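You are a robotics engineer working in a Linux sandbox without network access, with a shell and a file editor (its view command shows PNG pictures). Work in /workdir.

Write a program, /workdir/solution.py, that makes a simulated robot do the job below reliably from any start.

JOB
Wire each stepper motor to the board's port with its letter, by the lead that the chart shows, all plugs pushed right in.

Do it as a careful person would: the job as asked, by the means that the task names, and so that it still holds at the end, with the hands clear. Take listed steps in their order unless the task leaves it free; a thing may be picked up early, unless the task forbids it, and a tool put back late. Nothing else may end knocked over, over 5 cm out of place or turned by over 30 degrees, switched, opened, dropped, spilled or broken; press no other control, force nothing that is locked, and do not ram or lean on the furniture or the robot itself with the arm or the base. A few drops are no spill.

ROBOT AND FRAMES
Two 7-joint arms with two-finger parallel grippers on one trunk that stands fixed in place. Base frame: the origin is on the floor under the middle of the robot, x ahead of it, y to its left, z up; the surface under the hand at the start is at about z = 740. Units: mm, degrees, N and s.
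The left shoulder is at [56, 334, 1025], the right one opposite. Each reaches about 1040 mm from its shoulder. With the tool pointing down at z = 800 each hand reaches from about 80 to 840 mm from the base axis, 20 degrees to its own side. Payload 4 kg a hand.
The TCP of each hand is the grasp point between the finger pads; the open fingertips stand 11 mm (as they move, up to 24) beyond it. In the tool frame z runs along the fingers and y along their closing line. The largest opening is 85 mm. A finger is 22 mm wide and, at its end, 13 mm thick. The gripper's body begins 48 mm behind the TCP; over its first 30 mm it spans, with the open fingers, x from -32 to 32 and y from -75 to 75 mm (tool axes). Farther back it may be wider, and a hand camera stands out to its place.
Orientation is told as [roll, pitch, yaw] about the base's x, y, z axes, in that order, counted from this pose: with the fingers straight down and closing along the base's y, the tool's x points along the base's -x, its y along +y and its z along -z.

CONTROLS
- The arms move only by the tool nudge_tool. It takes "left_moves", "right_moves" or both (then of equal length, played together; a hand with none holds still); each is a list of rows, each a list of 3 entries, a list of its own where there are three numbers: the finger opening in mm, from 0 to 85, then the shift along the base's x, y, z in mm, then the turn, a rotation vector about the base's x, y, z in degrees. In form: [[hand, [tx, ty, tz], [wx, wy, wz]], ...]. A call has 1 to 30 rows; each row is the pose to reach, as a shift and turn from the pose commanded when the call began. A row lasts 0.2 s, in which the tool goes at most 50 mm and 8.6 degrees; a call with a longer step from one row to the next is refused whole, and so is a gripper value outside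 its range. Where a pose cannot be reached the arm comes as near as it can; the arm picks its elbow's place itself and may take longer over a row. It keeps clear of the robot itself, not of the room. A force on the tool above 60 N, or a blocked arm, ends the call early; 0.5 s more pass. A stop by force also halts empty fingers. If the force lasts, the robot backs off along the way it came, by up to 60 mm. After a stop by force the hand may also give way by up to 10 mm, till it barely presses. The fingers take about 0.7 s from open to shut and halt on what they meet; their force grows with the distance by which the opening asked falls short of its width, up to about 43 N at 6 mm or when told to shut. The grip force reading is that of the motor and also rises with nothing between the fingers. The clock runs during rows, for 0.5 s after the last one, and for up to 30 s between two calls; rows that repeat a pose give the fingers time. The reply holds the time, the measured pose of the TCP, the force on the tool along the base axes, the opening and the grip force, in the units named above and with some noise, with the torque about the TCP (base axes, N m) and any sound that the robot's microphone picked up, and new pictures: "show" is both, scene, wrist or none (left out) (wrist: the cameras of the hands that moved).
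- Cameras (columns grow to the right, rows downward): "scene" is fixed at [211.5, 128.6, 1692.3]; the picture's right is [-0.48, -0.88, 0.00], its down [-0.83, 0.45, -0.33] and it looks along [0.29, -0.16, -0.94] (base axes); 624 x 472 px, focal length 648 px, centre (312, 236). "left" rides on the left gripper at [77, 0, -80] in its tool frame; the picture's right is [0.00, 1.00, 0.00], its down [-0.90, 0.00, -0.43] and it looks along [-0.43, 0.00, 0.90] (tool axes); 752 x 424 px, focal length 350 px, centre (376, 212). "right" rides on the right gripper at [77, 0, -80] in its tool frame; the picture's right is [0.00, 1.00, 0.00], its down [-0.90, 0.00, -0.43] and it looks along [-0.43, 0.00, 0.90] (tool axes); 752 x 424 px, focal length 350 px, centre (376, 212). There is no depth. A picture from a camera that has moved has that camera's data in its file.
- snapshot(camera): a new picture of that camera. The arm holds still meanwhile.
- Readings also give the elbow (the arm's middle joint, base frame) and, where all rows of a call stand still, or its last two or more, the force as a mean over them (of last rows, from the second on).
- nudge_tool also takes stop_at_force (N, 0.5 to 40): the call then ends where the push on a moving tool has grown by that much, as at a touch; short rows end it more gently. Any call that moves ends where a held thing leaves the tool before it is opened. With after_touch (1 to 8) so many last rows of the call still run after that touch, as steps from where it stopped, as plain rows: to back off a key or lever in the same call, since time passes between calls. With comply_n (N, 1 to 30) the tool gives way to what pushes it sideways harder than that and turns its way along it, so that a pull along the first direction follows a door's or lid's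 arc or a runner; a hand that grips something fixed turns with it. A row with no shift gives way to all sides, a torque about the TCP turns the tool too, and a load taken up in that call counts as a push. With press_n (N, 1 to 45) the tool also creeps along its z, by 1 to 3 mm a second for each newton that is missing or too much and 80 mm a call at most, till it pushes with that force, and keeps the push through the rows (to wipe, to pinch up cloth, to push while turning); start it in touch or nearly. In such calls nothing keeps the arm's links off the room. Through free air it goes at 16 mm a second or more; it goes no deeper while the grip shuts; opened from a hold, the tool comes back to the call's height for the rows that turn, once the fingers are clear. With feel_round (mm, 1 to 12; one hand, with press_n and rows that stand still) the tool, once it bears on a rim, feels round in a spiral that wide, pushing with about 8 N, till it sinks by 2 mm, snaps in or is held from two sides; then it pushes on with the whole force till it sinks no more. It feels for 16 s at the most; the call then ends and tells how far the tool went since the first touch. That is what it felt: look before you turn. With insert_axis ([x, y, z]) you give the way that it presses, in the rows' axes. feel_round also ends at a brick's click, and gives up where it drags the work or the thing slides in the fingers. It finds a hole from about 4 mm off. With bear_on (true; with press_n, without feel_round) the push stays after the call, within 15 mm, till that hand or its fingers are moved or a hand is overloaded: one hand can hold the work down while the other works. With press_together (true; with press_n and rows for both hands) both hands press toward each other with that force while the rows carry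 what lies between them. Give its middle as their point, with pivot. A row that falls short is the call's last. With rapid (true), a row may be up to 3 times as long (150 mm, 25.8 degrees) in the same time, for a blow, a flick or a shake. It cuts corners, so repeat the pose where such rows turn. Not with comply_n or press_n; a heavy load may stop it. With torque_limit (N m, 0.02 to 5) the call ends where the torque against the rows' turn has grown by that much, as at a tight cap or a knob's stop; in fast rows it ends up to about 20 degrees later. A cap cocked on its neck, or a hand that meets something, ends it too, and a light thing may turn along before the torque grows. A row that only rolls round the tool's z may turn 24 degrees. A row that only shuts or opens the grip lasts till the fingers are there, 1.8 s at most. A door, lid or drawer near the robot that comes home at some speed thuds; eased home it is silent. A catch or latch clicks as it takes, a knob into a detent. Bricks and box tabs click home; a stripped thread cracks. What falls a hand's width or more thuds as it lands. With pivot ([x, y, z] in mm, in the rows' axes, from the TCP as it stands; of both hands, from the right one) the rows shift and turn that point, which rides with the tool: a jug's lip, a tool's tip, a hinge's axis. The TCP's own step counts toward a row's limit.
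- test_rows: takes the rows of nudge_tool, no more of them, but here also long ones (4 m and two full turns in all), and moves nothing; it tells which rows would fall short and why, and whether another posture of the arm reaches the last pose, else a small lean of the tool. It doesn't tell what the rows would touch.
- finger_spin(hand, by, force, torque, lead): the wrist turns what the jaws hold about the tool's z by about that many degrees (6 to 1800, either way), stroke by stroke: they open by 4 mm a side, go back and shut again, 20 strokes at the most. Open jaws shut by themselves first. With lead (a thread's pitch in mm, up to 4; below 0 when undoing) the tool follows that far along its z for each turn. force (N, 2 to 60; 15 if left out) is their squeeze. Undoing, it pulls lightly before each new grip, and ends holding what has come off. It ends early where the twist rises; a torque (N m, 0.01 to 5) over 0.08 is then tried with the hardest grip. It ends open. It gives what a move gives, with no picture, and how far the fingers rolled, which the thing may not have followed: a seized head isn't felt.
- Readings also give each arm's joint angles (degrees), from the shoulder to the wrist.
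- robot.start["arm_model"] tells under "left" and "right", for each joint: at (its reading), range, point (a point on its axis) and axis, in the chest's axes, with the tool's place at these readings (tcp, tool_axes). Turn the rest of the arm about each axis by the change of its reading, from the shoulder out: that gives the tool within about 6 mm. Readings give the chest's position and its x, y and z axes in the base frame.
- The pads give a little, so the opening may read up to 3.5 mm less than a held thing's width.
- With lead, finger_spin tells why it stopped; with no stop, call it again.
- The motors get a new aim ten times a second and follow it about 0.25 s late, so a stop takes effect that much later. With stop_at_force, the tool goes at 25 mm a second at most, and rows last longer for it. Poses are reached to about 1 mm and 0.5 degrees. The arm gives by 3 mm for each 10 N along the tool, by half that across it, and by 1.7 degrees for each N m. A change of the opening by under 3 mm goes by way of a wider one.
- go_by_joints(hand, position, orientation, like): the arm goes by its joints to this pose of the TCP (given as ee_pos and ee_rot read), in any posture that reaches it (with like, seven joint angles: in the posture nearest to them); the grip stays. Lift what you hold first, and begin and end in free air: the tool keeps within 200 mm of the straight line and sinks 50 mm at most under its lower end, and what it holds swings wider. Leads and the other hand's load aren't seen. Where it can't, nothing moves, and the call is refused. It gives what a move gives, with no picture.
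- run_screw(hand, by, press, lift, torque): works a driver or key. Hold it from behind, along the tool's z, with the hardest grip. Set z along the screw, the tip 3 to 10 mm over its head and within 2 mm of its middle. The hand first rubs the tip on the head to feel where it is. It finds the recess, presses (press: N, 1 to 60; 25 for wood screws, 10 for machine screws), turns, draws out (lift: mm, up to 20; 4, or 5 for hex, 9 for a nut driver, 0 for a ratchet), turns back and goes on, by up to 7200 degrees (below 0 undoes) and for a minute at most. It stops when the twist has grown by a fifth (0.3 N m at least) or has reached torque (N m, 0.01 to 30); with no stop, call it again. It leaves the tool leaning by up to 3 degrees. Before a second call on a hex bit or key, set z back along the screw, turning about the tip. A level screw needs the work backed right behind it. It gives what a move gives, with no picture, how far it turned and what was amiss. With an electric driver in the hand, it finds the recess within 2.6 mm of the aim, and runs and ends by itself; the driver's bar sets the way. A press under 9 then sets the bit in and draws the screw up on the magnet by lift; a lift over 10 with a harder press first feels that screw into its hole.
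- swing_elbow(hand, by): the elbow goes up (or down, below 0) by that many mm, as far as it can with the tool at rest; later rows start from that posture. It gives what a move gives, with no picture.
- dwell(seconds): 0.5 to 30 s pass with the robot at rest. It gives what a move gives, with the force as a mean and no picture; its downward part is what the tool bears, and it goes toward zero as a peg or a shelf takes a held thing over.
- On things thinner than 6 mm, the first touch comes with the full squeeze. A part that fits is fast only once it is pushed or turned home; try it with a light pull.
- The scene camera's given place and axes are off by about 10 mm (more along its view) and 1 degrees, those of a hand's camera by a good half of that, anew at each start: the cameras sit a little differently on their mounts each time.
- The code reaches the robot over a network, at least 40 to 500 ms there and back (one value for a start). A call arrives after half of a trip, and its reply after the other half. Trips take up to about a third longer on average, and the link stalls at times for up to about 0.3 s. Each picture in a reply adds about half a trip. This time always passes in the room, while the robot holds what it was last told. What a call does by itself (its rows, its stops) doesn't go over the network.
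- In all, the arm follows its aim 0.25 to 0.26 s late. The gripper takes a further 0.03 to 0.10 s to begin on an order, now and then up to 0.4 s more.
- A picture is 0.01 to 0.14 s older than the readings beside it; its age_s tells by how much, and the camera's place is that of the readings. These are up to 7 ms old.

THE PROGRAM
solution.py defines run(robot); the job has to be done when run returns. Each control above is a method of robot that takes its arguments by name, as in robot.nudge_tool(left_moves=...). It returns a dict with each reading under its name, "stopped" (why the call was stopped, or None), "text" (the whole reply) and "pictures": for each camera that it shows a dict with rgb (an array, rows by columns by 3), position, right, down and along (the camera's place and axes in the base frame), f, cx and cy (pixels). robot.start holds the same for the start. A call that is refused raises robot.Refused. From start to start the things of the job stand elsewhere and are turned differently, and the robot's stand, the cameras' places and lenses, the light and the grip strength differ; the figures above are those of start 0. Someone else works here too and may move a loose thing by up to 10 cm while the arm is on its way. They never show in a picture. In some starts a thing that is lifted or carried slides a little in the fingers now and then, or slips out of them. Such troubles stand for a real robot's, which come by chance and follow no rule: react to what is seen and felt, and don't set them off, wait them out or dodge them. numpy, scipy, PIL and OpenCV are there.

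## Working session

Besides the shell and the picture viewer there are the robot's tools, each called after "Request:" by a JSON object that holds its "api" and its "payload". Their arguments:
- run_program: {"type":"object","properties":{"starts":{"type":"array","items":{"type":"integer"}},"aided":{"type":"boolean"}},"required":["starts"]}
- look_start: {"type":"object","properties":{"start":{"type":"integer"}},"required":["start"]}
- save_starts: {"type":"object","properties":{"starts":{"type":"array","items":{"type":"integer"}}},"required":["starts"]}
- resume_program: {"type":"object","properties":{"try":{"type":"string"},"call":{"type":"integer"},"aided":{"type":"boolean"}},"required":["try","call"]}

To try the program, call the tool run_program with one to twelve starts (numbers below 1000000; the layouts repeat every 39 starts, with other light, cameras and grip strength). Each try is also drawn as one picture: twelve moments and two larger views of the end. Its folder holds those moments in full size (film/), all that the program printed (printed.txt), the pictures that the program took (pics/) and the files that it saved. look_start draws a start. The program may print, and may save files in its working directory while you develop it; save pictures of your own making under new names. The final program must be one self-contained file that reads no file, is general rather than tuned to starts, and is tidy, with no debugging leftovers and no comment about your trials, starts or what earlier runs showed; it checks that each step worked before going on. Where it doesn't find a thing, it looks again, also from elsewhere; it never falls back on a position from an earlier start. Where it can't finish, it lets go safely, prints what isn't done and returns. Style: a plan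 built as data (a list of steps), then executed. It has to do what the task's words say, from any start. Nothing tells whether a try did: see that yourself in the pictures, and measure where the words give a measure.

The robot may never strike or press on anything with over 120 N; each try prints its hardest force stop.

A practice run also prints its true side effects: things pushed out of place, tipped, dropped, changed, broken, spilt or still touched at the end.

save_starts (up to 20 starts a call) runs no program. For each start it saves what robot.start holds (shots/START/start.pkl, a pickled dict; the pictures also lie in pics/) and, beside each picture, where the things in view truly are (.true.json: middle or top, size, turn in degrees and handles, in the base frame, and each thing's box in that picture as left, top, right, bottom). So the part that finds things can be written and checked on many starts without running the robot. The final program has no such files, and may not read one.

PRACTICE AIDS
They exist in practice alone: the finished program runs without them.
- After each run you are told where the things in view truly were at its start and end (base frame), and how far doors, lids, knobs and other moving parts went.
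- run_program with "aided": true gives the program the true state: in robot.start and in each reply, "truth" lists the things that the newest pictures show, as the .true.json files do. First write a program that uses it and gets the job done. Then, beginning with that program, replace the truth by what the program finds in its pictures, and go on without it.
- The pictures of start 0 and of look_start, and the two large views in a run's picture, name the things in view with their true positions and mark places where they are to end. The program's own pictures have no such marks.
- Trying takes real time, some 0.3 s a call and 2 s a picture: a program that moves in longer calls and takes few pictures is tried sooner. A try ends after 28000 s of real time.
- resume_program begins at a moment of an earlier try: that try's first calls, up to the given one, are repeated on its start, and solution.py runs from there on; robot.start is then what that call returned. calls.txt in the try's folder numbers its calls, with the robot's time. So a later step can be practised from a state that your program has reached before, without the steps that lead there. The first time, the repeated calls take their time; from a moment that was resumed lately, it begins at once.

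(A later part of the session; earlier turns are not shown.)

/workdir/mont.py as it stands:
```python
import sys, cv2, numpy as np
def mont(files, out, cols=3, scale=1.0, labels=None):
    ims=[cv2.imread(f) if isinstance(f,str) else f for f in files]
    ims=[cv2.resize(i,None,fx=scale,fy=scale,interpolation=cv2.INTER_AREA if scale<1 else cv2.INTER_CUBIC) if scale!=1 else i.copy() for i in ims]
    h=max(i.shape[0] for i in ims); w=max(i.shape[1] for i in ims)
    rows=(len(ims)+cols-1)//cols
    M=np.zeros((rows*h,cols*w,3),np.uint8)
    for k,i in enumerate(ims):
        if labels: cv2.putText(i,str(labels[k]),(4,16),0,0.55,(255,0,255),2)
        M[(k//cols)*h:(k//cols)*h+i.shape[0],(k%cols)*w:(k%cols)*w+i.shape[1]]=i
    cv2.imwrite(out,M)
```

View /workdir/v/sc18.png

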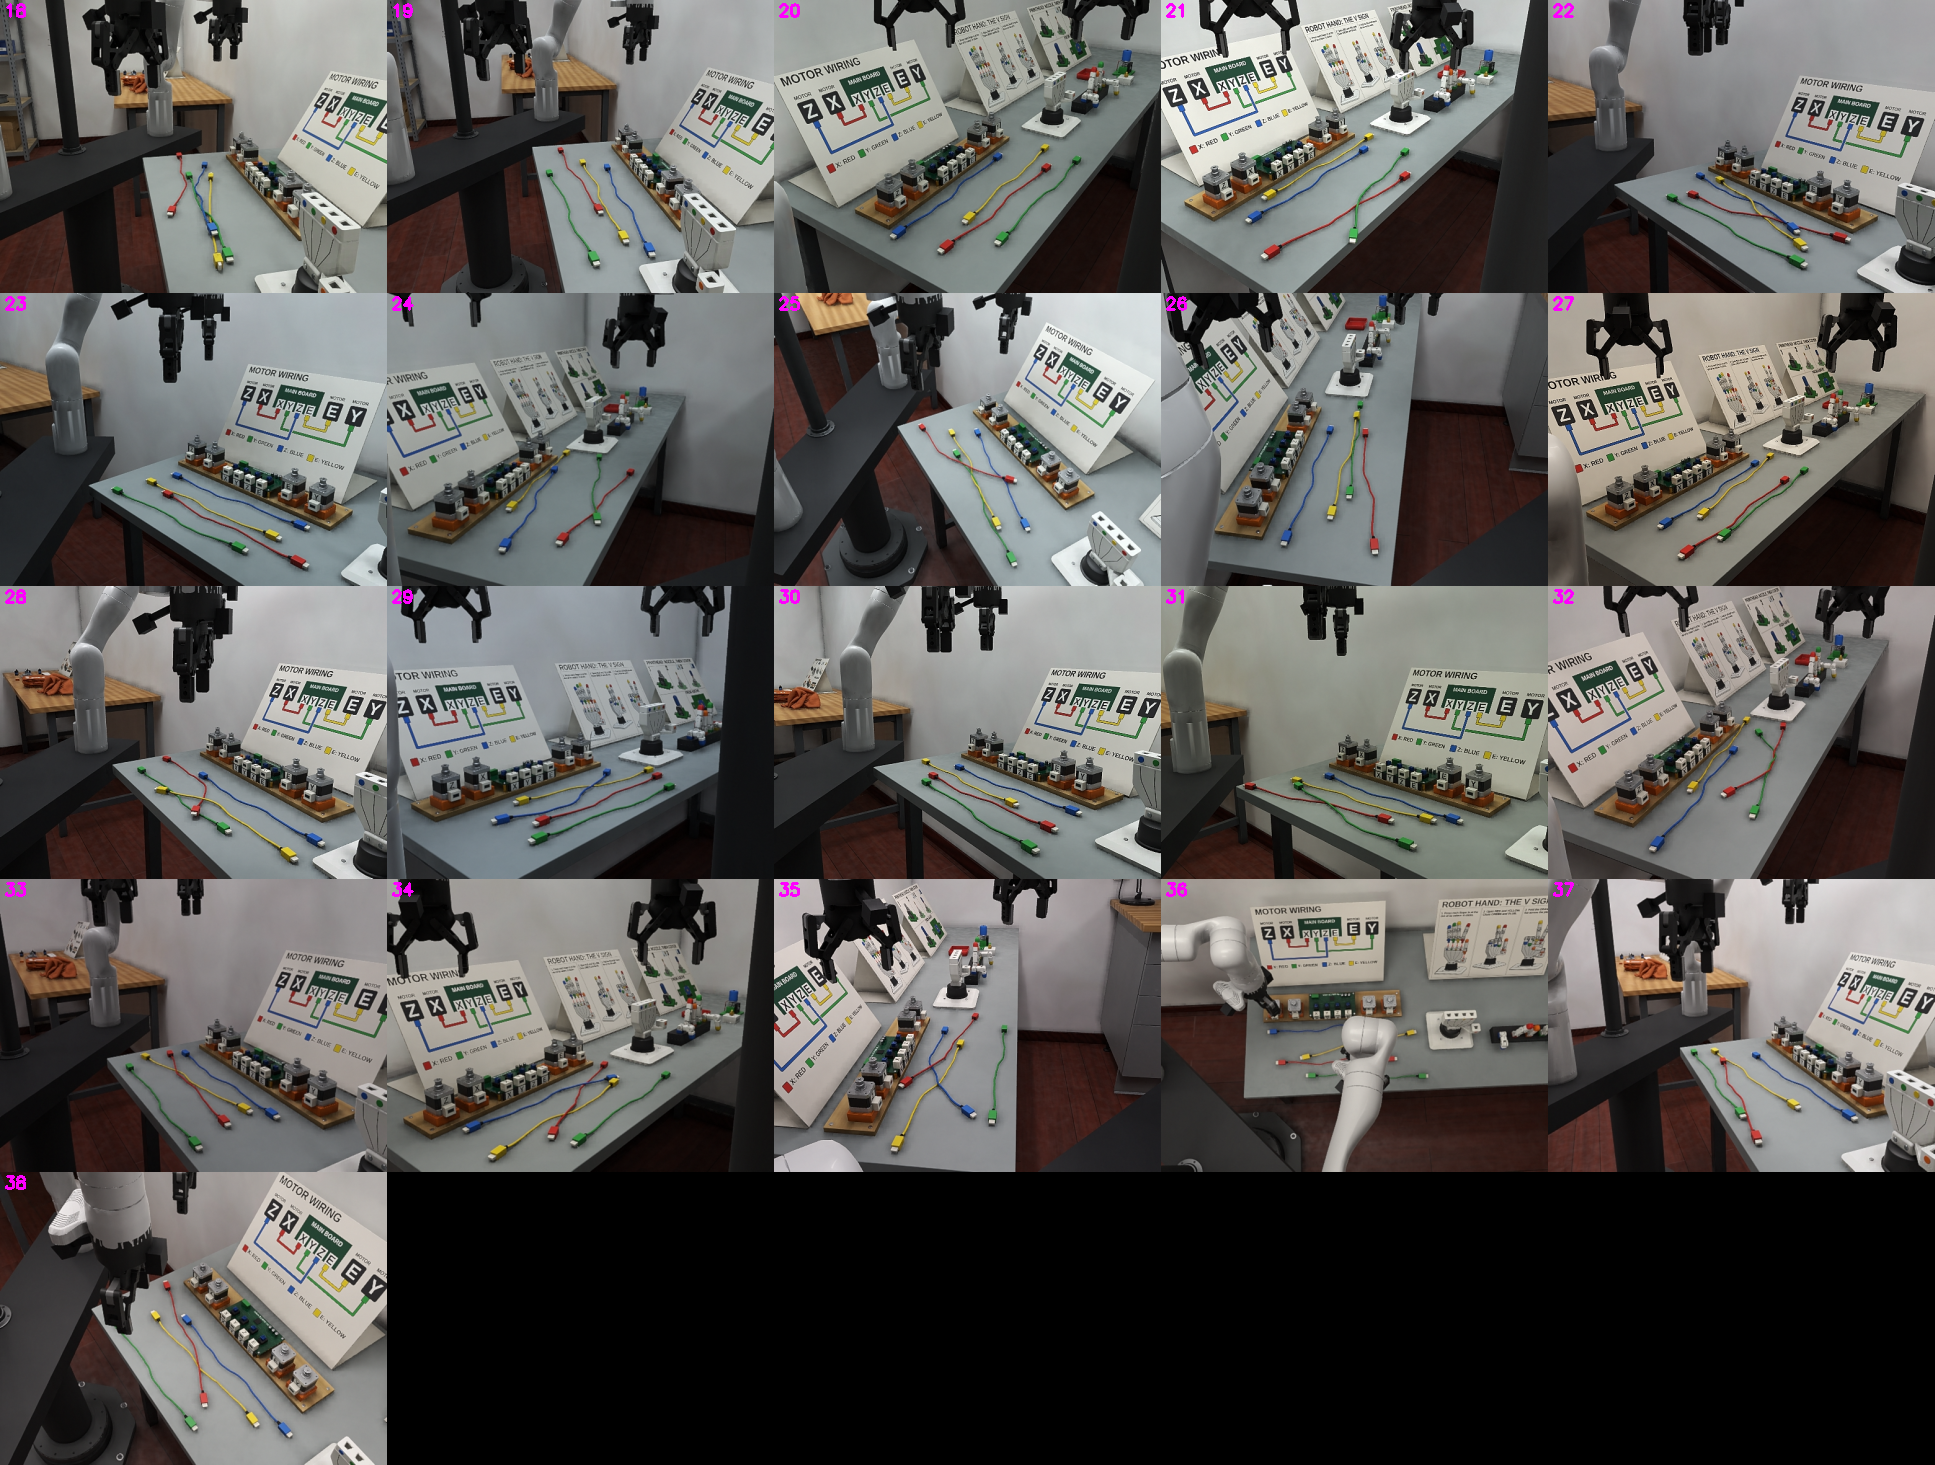

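```bash
cd /workdir; cat > geo.py <<'E'
import numpy as np, json, cv2, pickle
def cam(path):
    c=json.load(open(path.replace('.png','.json')))
    c={k:(np.array(v,float) if isinstance(v,list) else v) for k,v in c.items()}
    c['rgb']=cv2.imread(path)[:,:,::-1].copy()
    return c
def ray(c,px):
    d=c['along']+c['right']*(px[0]-c['cx'])/c['f']+c['down']*(px[1]-c['cy'])/c['f']
    return d/np.linalg.norm(d)
def onz(c,px,z):
    d=ray(c,px); return c['position']+d*(z-c['position'][2])/d[2]
def proj(c,P):
    d=np.asarray(P,float)-c['position']
    w=d@c['along']
    return np.stack([c['cx']+c['f']*(d@c['right'])/w,c['cy']+c['f']*(d@c['down'])/w],-1)
def tri(obs):
    A=np.zeros((3,3));b=np.zeros(3)
    for c,p in obs:
        d=ray(c,p);M=np.eye(3)-np.outer(d,d);A+=M;b+=M@c['position']
    return np.linalg.solve(A,b)
E
python3 -c "
from geo import *
c=cam('shots/0/pics/000_scene.png')
P=[onz(c,p,750) for p in [(70,374),(137,390),(238,103),(181,88)]]
print(np.round(P), np.mean(P,0), np.linalg.norm(P[1]-P[2]),np.linalg.norm(P[1]-P[0]), np.degrees(np.arctan2(*(P[2]-P[1])[1::-1])))
for p in [(170,263),(178,240),(186,218),(194,195),(136,355),(152,307),(208,157),(222,116)]: print(onz(c,p,780).round())
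"
```

```text
[[486. 374. 750.]
 [419. 299. 750.]
 [769. -35. 750.]
 [840.  36. 750.]] [628.27851673 168.79833626 750.        ] 483.3449588568942 100.59922773974866 -43.663318096499836
[557. 178. 780.]
[584. 153. 780.]
[611. 127. 780.]
[639. 101. 780.]
[457. 276. 780.]
[510. 228. 780.]
[687.  54. 780.]
[742.   4. 780.]
```

```bash
cd /workdir; cat > base.py <<'E'
import numpy as np, cv2, time
from scipy.spatial.transform import Rotation as Rot
R0=np.diag([-1.,1.,-1.])
def rot_of(rpy): return Rot.from_euler('xyz',rpy,degrees=True).as_matrix()@R0
def rpy_of(R): return Rot.from_matrix(R@R0).as_euler('xyz',degrees=True)
def tool(yaw,lean=0,roll=0): return rot_of([roll,-lean,yaw])
class Bot:
    def __init__(s,robot):
        s.r=robot; s.last=dict(robot.start); s.open={'left':85,'right':85}
    def upd(s,rep):
        s.last.update(rep); return rep
    def pose(s,h): return np.array(s.last[h+'_ee_pos'],float),rot_of(s.last[h+'_ee_rot'])
    def rows(s,h,way,opening=None,step=45,turn=8):
        p0,Ra=s.pose(h); o=s.open[h] if opening is None else opening
        rows=[];p,R=p0,Ra
        for q,Q in way:
            q=np.array(q,float); w=Rot.from_matrix(Q@R.T).as_rotvec()
            n=max(1,int(np.ceil(max(np.linalg.norm(q-p)/step,np.degrees(np.linalg.norm(w))/turn))))
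            for k in range(1,n+1):
                Rk=Rot.from_rotvec(w*k/n).as_matrix()@R
                rows.append([float(o),(p+(q-p)*k/n-p0).tolist(),Rot.from_matrix(Rk@Ra.T).as_rotvec(degrees=True).tolist()])
            p,R=q,Q
        return rows
    def move(s,h,way,opening=None,step=45,turn=8,hold=0,**kw):
        rows=s.rows(h,way,opening,step,turn); rows+= [rows[-1]]*hold
        if opening is not None: s.open[h]=opening
        return s.upd(s.r.nudge_tool(**{h+'_moves':rows},**kw))
    def show(s,h,tag=''):
        l=s.last
        print(tag,'t',l['time'],l[h+'_ee_pos'],l[h+'_ee_rot'],'F',l[h+'_ft_force'],'T',l[h+'_ft_torque'],'o',l[h+'_opening'],l[h+'_grasp_force'],'q',l[h+'_joint angles'],l['stopped'],[x for x in l['text'].split('\n') if not x.startswith(('left_','right_','time','chest'))])
E
cat base.py > solution.py; cat >> solution.py <<'E'
def run(robot):
    b=Bot(robot)
    O=np.array([628,169,0.]);a=np.radians(-44);u=np.array([np.cos(a),np.sin(a),0]);v=np.array([-np.sin(a),np.cos(a),0]);z=np.array([0,0,1.])
    W=lambda U,V,Z:O+U*u+V*v+Z*z
    b.move('right',[([350,-400,1080],tool(0))]); b.show('right')
    for U,V,Z,lean,yaw in [(0,-100,980,0,46),(-150,-80,850,0,46),(-150,-100,810,20,46),(-190,-75,790,15,46),(0,-80,850,0,46),(0,-100,810,20,46),(-19,-75,790,15,46),(130,-100,830,20,46),(0,0,900,-20,46)]:
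        r=b.move('left',[(W(U,V,Z),tool(yaw,lean))],hold=2,show='wrist'); b.show('left')
    b.move('left',[([400,224,850],tool(132,0))],hold=2,show='both'); b.show('left')
    b.move('left',[([400,224,775],tool(132,0))],hold=2,show='both',opening=40); b.show('left')
    print(b.last['text'])
    r=b.move('left',[([380,250,785],tool(222,15))],hold=2,show='both',opening=40); b.show('left')
    r=b.move('left',[([380,250,800],tool(290,15))],hold=2,show='both',opening=40); b.show('left')
    print(robot.test_rows(right_moves=b.rows('right',[(W(190,-60,780),tool(46,15))],step=400,turn=90)))
    print(robot.test_rows(right_moves=b.rows('right',[(W(190,-60,780),tool(46,0))],step=400,turn=90)))
E
```

```text
(no output)
```

Request:
{"api": "run_program", "payload": {"starts": [0]}}

```text
start 0: the program ran to its end; ended at 40 s after 16 calls; force stops 0; side effects: none; picture: runs/004_start0/film.png
truly, at the start (base frame, mm): green motor lead middle [525.0, -69.0, 743.0]; green plug middle [421.0, 81.0, 746.0], turned 35.0 degrees; green plug middle [629.0, -219.0, 746.0], turned -145.0 degrees; red motor lead middle [574.0, -20.0, 743.0]; red plug middle [487.0, 140.0, 747.0], turned 30.0 degrees; red plug middle [659.0, -182.0, 746.0], turned -152.0 degrees; yellow motor lead middle [464.0, 40.0, 743.0]; yellow plug middle [338.0, 170.0, 746.0], turned 48.0 degrees; yellow plug middle [563.0, -112.0, 746.0], turned -154.0 degrees; blue motor lead middle [522.0, 89.0, 743.0]; blue plug middle [400.0, 224.0, 746.0], turned 42.0 degrees; blue plug middle [645.0, -46.0, 746.0], turned -138.0 degrees; wiring chart middle [746.0, 278.0, 873.0], turned -48.0 degrees
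truly, at the end (base frame, mm): green motor lead middle [525.0, -69.0, 743.0]; green plug middle [421.0, 81.0, 746.0], turned 35.0 degrees; green plug middle [629.0, -219.0, 746.0], turned -145.0 degrees; red motor lead middle [574.0, -20.0, 743.0]; red plug middle [487.0, 140.0, 747.0], turned 30.0 degrees; red plug middle [659.0, -182.0, 746.0], turned -152.0 degrees; yellow motor lead middle [464.0, 40.0, 743.0]; yellow plug middle [338.0, 170.0, 746.0], turned 48.0 degrees; yellow plug middle [563.0, -112.0, 746.0], turned -154.0 degrees; blue motor lead middle [522.0, 89.0, 743.0]; blue plug middle [400.0, 224.0, 746.0], turned 42.0 degrees; blue plug middle [645.0, -46.0, 746.0], turned -138.0 degrees; wiring chart middle [746.0, 278.0, 873.0], turned -48.0 degrees
rn about the tool's z of: [70.0, -320.0]", 'stops so far: 1']
 t 28.8 [397.6, 223.6, 850.9] [-0.1, 0.1, 131.9] F [-0.1, -0.3, 0.3] T [0.02, 0.01, -0.01] o 85.3 0.1 q [12.5, 23.3, -6.3, 120.0, 4.3, 36.8, 26.5] None ["left joints allow a turn about the tool's z of: [220.0, -280.0]", 'stops so far: 1']
 t 30.9 [401.1, 222.3, 775.0] [-0.3, 0.0, 132.1] F [0.2, -0.5, 4.1] T [0.12, -0.1, -0.05] o 40.9 0.5 q [14.7, 34.1, -3.9, 123.1, 6.5, 22.9, 24.0] None ["left joints allow a turn about the tool's z of: [210.0, -270.0]", 'stops so far: 1']
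time: 30.9
left_ee_pos: [401.1, 222.3, 775.0]
left_ee_rot: [-0.3, 0.0, 132.1]
left_ft_force: [0.2, -0.5, 4.1]
left_mean force: [0.01, -0.46, 2.48]
left_ft_torque: [0.12, -0.1, -0.05]
left_opening: 40.9
left_grasp_force: 0.5
left_joint angles: [14.7, 34.1, -3.9, 123.1, 6.5, 22.9, 24.0]
left_elbow: [291.1, 276.9, 1375.7]
right_ee_pos: [350.1, -400.4, 1078.0]
right_ee_rot: [0.0, 0.0, 0.0]
right_ft_force: [-0.3, -0.8, -0.1]
right_mean force: [-0.25, 0.12, 0.08]
right_ft_torque: [0.03, 0.0, 0.01]
right_opening: 85.1
right_grasp_force: 0.0
right_joint angles: [-92.1, 18.1, -97.9, 100.5, 18.1, 82.4, 171.3]
right_elbow: [45.0, -452.4, 1424.7]
left joints allow a turn about the tool's z of: [210.0, -270.0]
chest position: [-0.0, 0.1, 1024.7]
chest axes: [[1.0, 0.0, 0.0], [0.0, 1.0, 0.0001], [0.0, -0.0001, 1.0]]
stops so far: 1
 t 35.0 [381.4, 249.6, 783.4] [0.1, -15.0, -137.8] F [0.8, -0.4, 0.5] T [0.03, -0.03, -0.02] o 40.9 0.0 q [10.8, 35.8, 9.8, 119.0, -26.1, 39.4, -22.2] None ["left joints allow a turn about the tool's z of: [290.0, -190.0]", 'stops so far: 1']
 t 38.6 [378.9, 250.7, 799.7] [0.1, -15.1, -70.2] F [-0.2, 0.0, -0.9] T [0.0, -0.03, 0.01] o 40.9 0.1 q [10.8, 27.8, 13.4, 135.0, -59.4, 23.9, -52.8] None ["left joints allow a turn about the tool's z of: [360.0, -140.0]", 'stops so far: 1']
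{'stopped': None, 'text': 'every row is in reach', 'every row is in reach': '', 'pictures': {}}
{'stopped': None, 'text': 'right hand would fall short: row 2 (row 2: joint 7 at its end (1 is at the shoulder); short by 59.0 mm and 4.0 degrees; no clear posture reaches the last pose from here; it does with the tool turned by [11.0, -10.0, 0.0] degrees about the base axes)', 'right hand would fall short': 'row 2 (row 2: joint 7 at its end (1 is at the shoulder); short by 59.0 mm and 4.0 degrees; no clear posture reaches the last pose from here; it does with the tool turned by [11.0, -10.0, 0.0] degrees about the base axes)', 'pictures': {}}
```

```bash
cd /workdir; ls runs/004_start0 runs/004_start0/pics; head -12 runs/004_start0/printed.txt | cut -c1-330; cat runs/004_start0/calls.txt | cut -c1-200; python3 -c "
from mont import *
import glob
f=sorted(glob.glob('runs/004_start0/pics/*left.png'))
mont(f[1:7],'v/a.png',2,1.2,[x[-12:] for x in f[1:7]])
mont(f[7:],'v/b.png',2,1.2,[x[-12:] for x in f[7:]])
"
```

```text
runs/004_start0:
calls.txt
film
film.png
pics
printed.txt
solution.py

runs/004_start0/pics:
000_left.json
000_left.png
000_right.json
000_right.png
000_scene.json
000_scene.png
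002_left.json
002_left.png
004_left.json
004_left.png
005_left.json
005_left.png
006_left.json
006_left.png
008_left.json
008_left.png
009_left.json
009_left.png
010_left.json
010_left.png
012_left.json
012_left.png
013_left.json
013_left.png
014_left.json
014_left.png
014_scene.json
014_scene.png
015_left.json
015_left.png
015_scene.json
015_scene.png
016_left.json
016_left.png
016_scene.json
016_scene.png
017_left.json
017_left.png
017_scene.json
017_scene.png
 t 4.6 [350.0, -400.6, 1078.8] [0.2, -0.2, 0.0] F [0.0, -0.3, -1.0] T [-0.01, 0.02, 0.03] o 85.1 0.1 q [-92.7, 18.2, -98.5, 100.5, 18.0, 82.4, 171.4] None ["right joints allow a turn about the tool's z of: [360.0, -50.0]"]
 t 7.1 [557.6, 98.5, 978.2] [0.0, 0.2, 45.9] F [-1.0, -0.4, 0.0] T [0.01, 0.04, 0.02] o 85.3 0.1 q [7.6, 39.9, -34.2, 68.0, 21.5, 78.2, 94.3] None ["left joints allow a turn about the tool's z of: [100.0, -320.0]"]
 t 9.7 [465.5, 216.1, 851.8] [0.1, -0.2, 45.8] F [-0.5, 0.0, 0.0] T [-0.01, 0.0, 0.01] o 85.3 0.0 q [-6.8, 34.0, -32.8, 106.7, 25.0, 46.6, 95.0] None ["left joints allow a turn about the tool's z of: [120.0, -350.0]"]
 t 11.9 [450.6, 198.6, 810.6] [0.0, -20.1, 46.4] F [-0.1, -0.7, 0.4] T [0.01, -0.01, 0.01] o 85.3 0.1 q [30.3, 33.2, -3.8, 118.3, 43.7, 32.6, 62.1] None ["left joints allow a turn about the tool's z of: [130.0, -340.0]"]
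 t 13.8 [437.5, 241.1, 790.2] [-0.7, -14.7, 45.1] F [-2.4, -6.8, 4.1] T [-0.11, -0.16, -0.35] o 85.9 0.5 q [20.0, 32.9, -5.1, 124.2, 45.0, 23.3, 69.1] None ["left joints allow a turn about the tool's z of: [130.0, -360.0]"]
 t 16.2 [572.3, 117.4, 852.3] [0.6, -0.3, 46.7] F [0.4, -0.2, -0.7] T [0.01, 0.0, 0.01] o 85.3 0.0 q [9.0, 46.7, -25.7, 77.7, 21.7, 61.0, 95.0] None ["left joints allow a turn about the tool's z of: [100.0, -320.0]"]
 t 18.4 [559.2, 98.9, 807.3] [0.0, -20.0, 46.0] F [-0.5, -0.1, -0.7] T [0.01, -0.01, 0.02] o 85.3 0.0 q [28.8, 46.5, -11.5, 88.6, 38.3, 49.6, 71.0] None ["left joints allow a turn about the tool's z of: [120.0, -320.0]"]
 t 20.1 [557.8, 122.4, 791.2] [0.1, -14.6, 46.2] F [-5.4, -4.7, 2.7] T [0.04, 0.08, 0.31] o 85.9 1.6 q [21.8, 46.9, -14.6, 90.5, 35.6, 46.2, 76.5] None ["left joints allow a turn about the tool's z of: [120.0, -330.0]"]
 t 22.1 [586.0, 88.9, 786.7] [9.2, -19.2, 45.7] F [-1.9, 1.6, 4.6] T [-0.24, -0.15, -0.07] o 85.3 0.1 q [28.8, 56.8, -13.0, 70.1, 34.3, 65.6, 78.2] stopped in row 5 (left hand): the arm was blocked; the commanded pose is now the measured one ["left joints allow a turn about the tool's z of: [110.0, -310.0]", 'stops so far: 1', '
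 t 24.9 [628.4, 173.1, 898.2] [1.8, 20.0, 46.0] F [-0.4, 0.1, 0.8] T [0.0, 0.03, 0.02] o 85.3 0.0 q [-3.0, 59.5, -32.5, 46.3, 10.5, 90.0, 115.6] None ["left joints allow a turn about the tool's z of: [70.0, -320.0]", 'stops so far: 1']
 t 28.8 [397.6, 223.6, 850.9] [-0.1, 0.1, 131.9] F [-0.1, -0.3, 0.3] T [0.02, 0.01, -0.01] o 85.3 0.1 q [12.5, 23.3, -6.3, 120.0, 4.3, 36.8, 26.5] None ["left joints allow a turn about the tool's z of: [220.0, -280.0]", 'stops so far: 1']
 t 30.9 [401.1, 222.3, 775.0] [-0.3, 0.0, 132.1] F [0.2, -0.5, 4.1] T [0.12, -0.1, -0.05] o 40.9 0.5 q [14.7, 34.1, -3.9, 123.1, 6.5, 22.9, 24.0] None ["left joints allow a turn about the tool's z of: [210.0, -270.0]", 'stops so far: 1']
1 4.6 s nudge_tool
2 7.1 s nudge_tool
3 9.7 s nudge_tool
4 11.9 s nudge_tool
5 13.8 s nudge_tool
6 16.2 s nudge_tool
7 18.4 s nudge_tool
8 20.1 s nudge_tool
9 22.1 s nudge_tool
10 24.9 s nudge_tool
11 28.8 s nudge_tool
12 30.9 s nudge_tool
13 35.0 s nudge_tool
14 38.6 s nudge_tool
15 39.5 s test_rows
16 39.9 s test_rows
```

View /workdir/v/a.png

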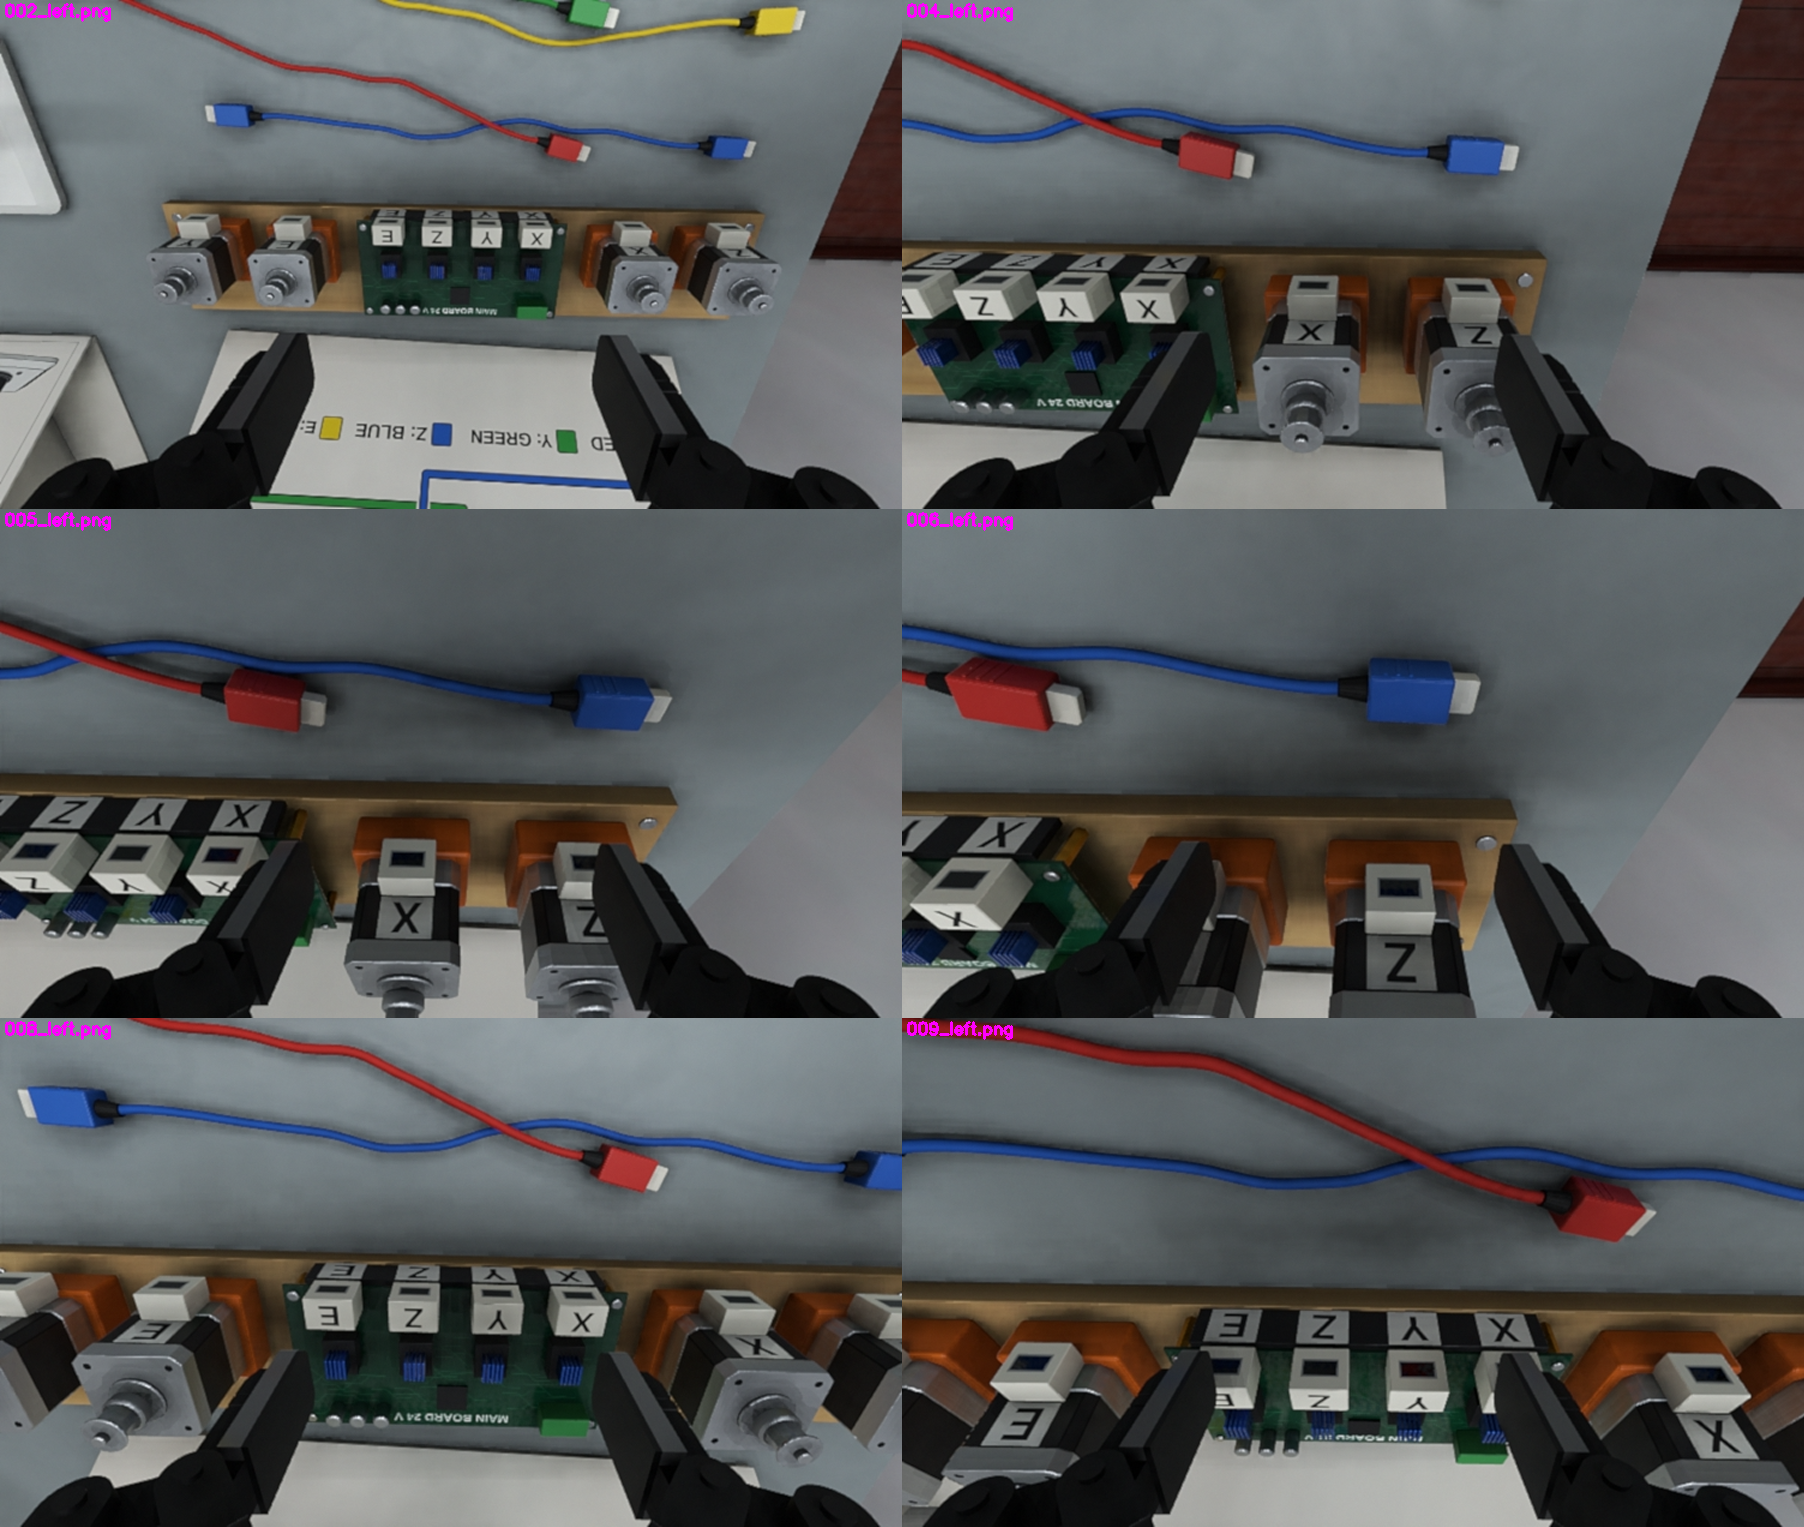

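View /workdir/v/b.png

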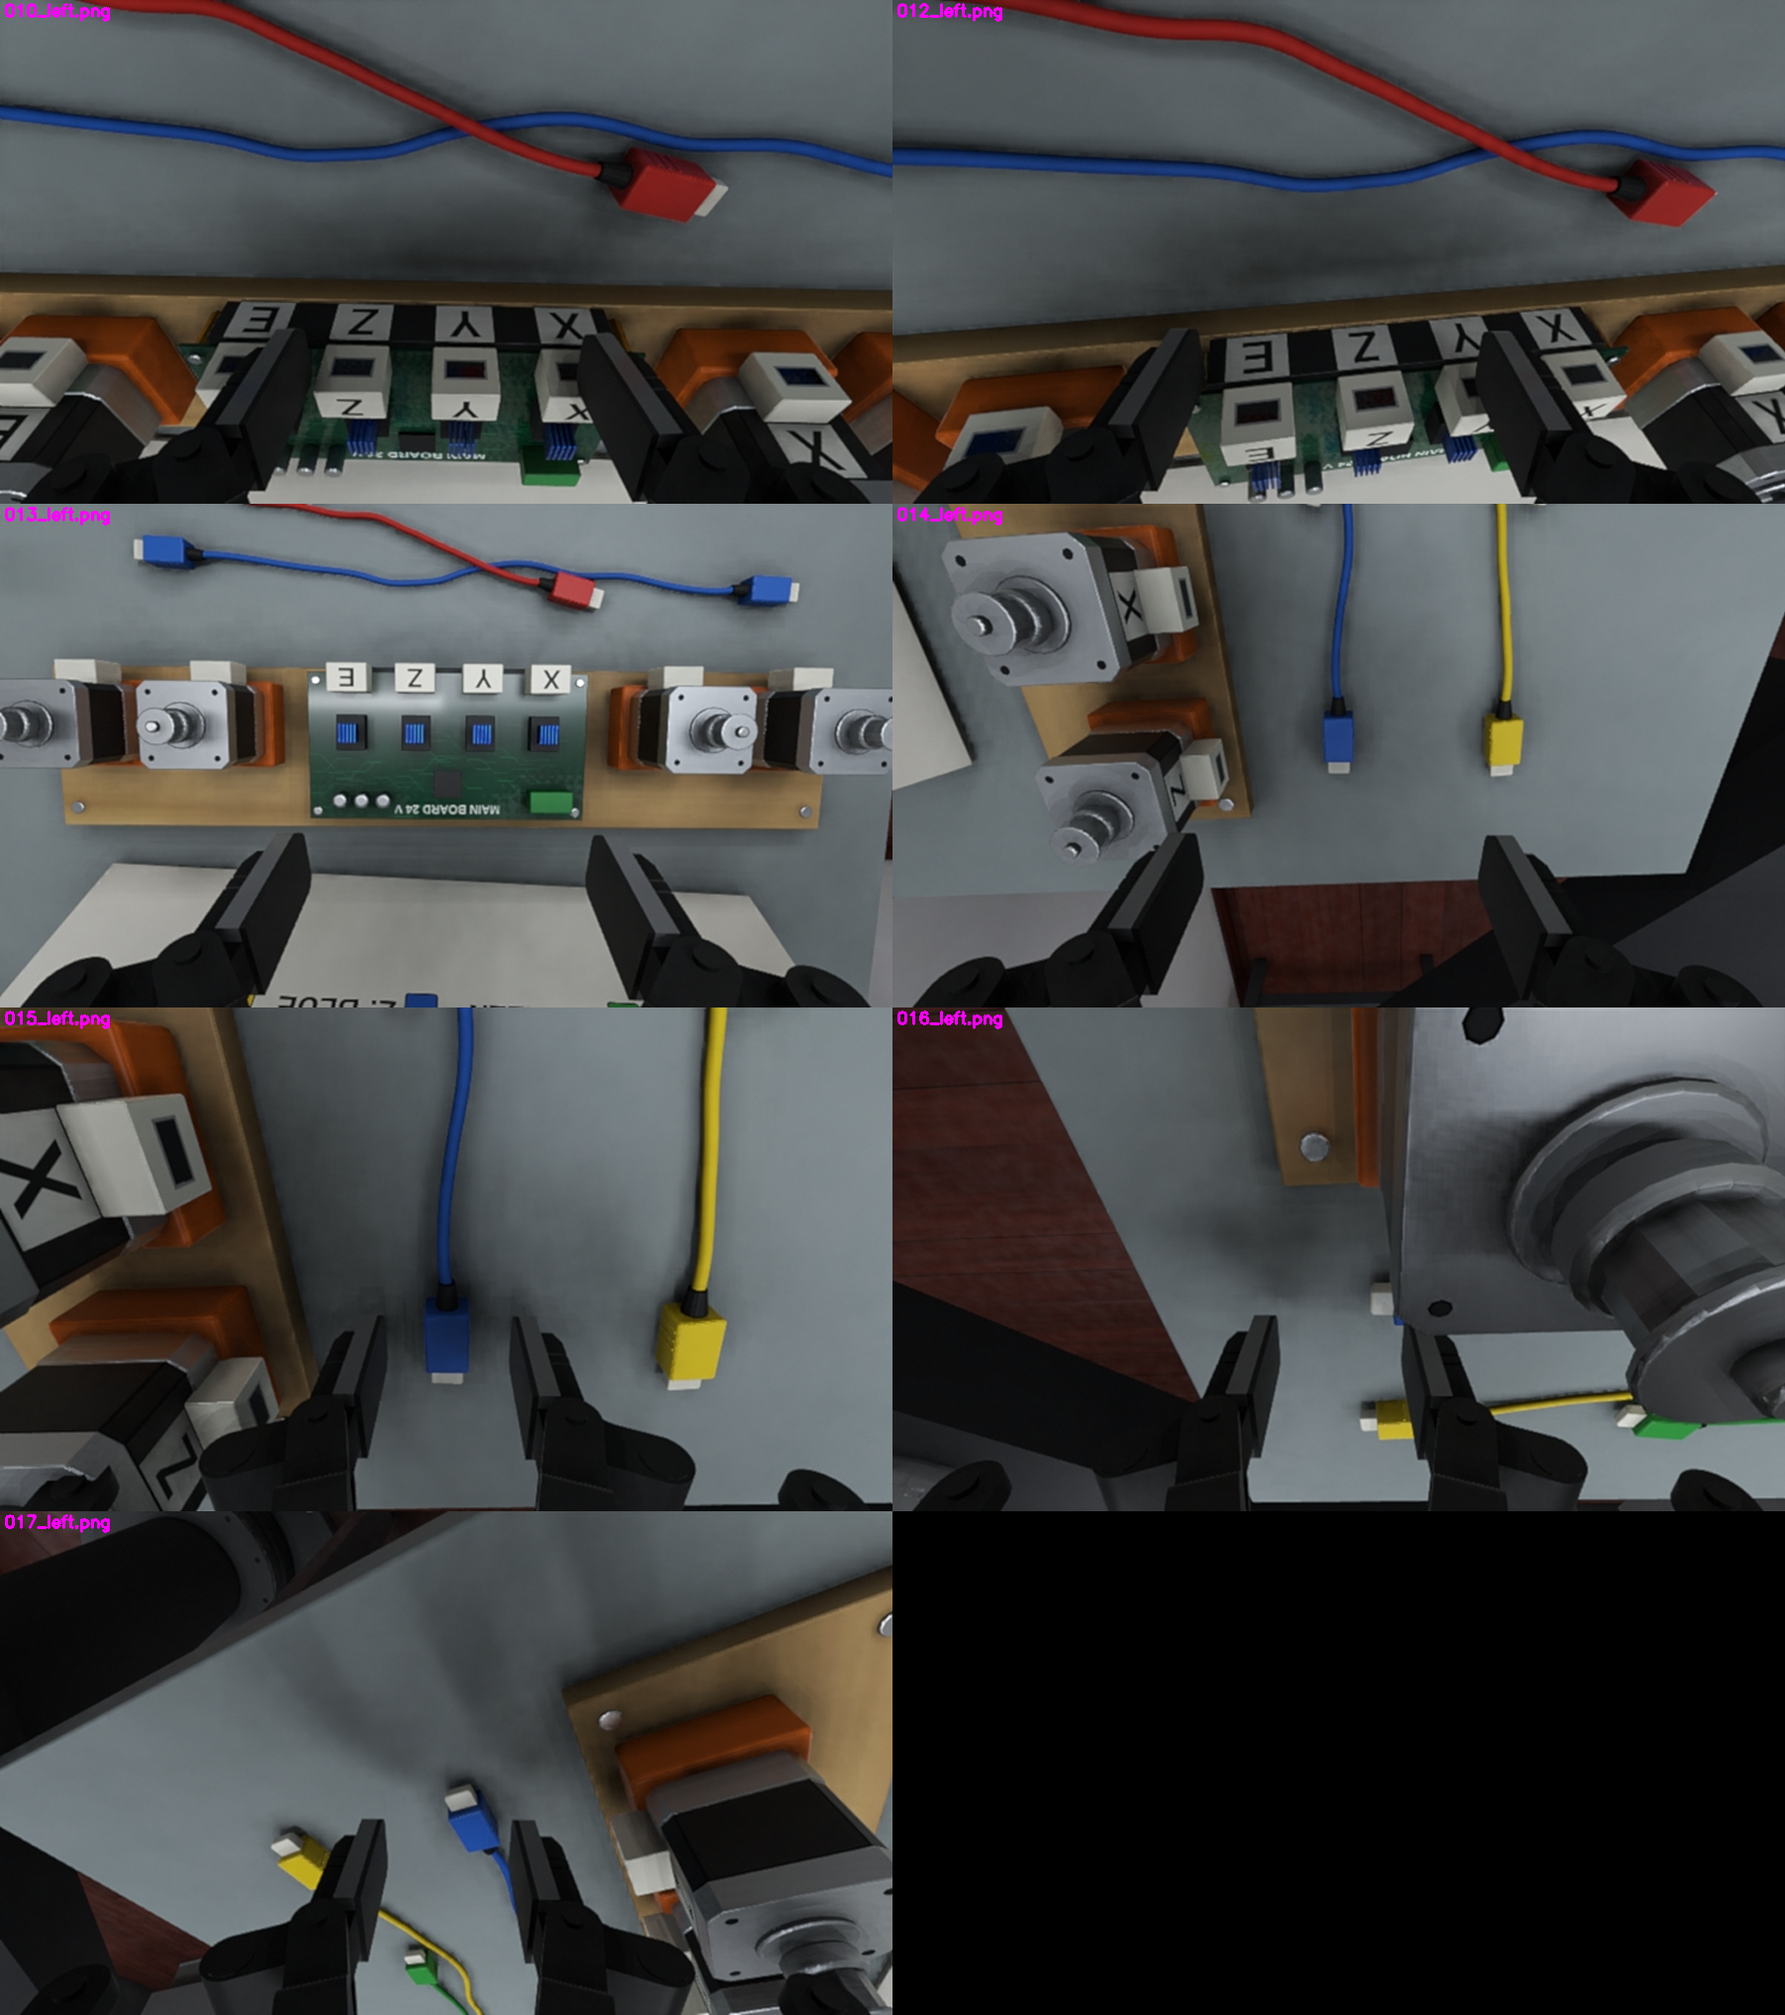

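```bash
cd /workdir; cat >> mont.py <<'E'
def crop(f,x0,y0,x1,y1,s,grid=10,gain=1.0):
    im=cv2.imread(f) if isinstance(f,str) else f
    c=cv2.resize(im[y0:y1,x0:x1],None,fx=s,fy=s,interpolation=cv2.INTER_CUBIC)
    c=np.clip(c*gain,0,255).astype(np.uint8)
    if grid:
        for x in range((x0+grid-1)//grid*grid,x1,grid):
            X=int((x-x0+.5)*s); cv2.line(c,(X,0),(X,8),(0,255,255),1)
            if x%(2*grid)==0: cv2.putText(c,str(x),(X-12,20),0,0.4,(0,255,255),1)
        for y in range((y0+grid-1)//grid*grid,y1,grid):
            Y=int((y-y0+.5)*s); cv2.line(c,(0,Y),(8,Y),(0,255,255),1)
            if y%(2*grid)==0: cv2.putText(c,str(y),(10,Y+4),0,0.4,(0,255,255),1)
    return c
E
python3 -c "
from mont import *
d='runs/004_start0/pics/'
mont([crop(d+'006_left.png',340,260,490,380,6,gain=1.5),crop(d+'010_left.png',280,250,430,370,6,gain=1.5),crop(d+'006_left.png',350,100,500,200,6,gain=1.5),crop(d+'015_left.png',500,220,650,330,6,gain=1.2)],'v/a.png',2)
"
```

```text
(no output)
```

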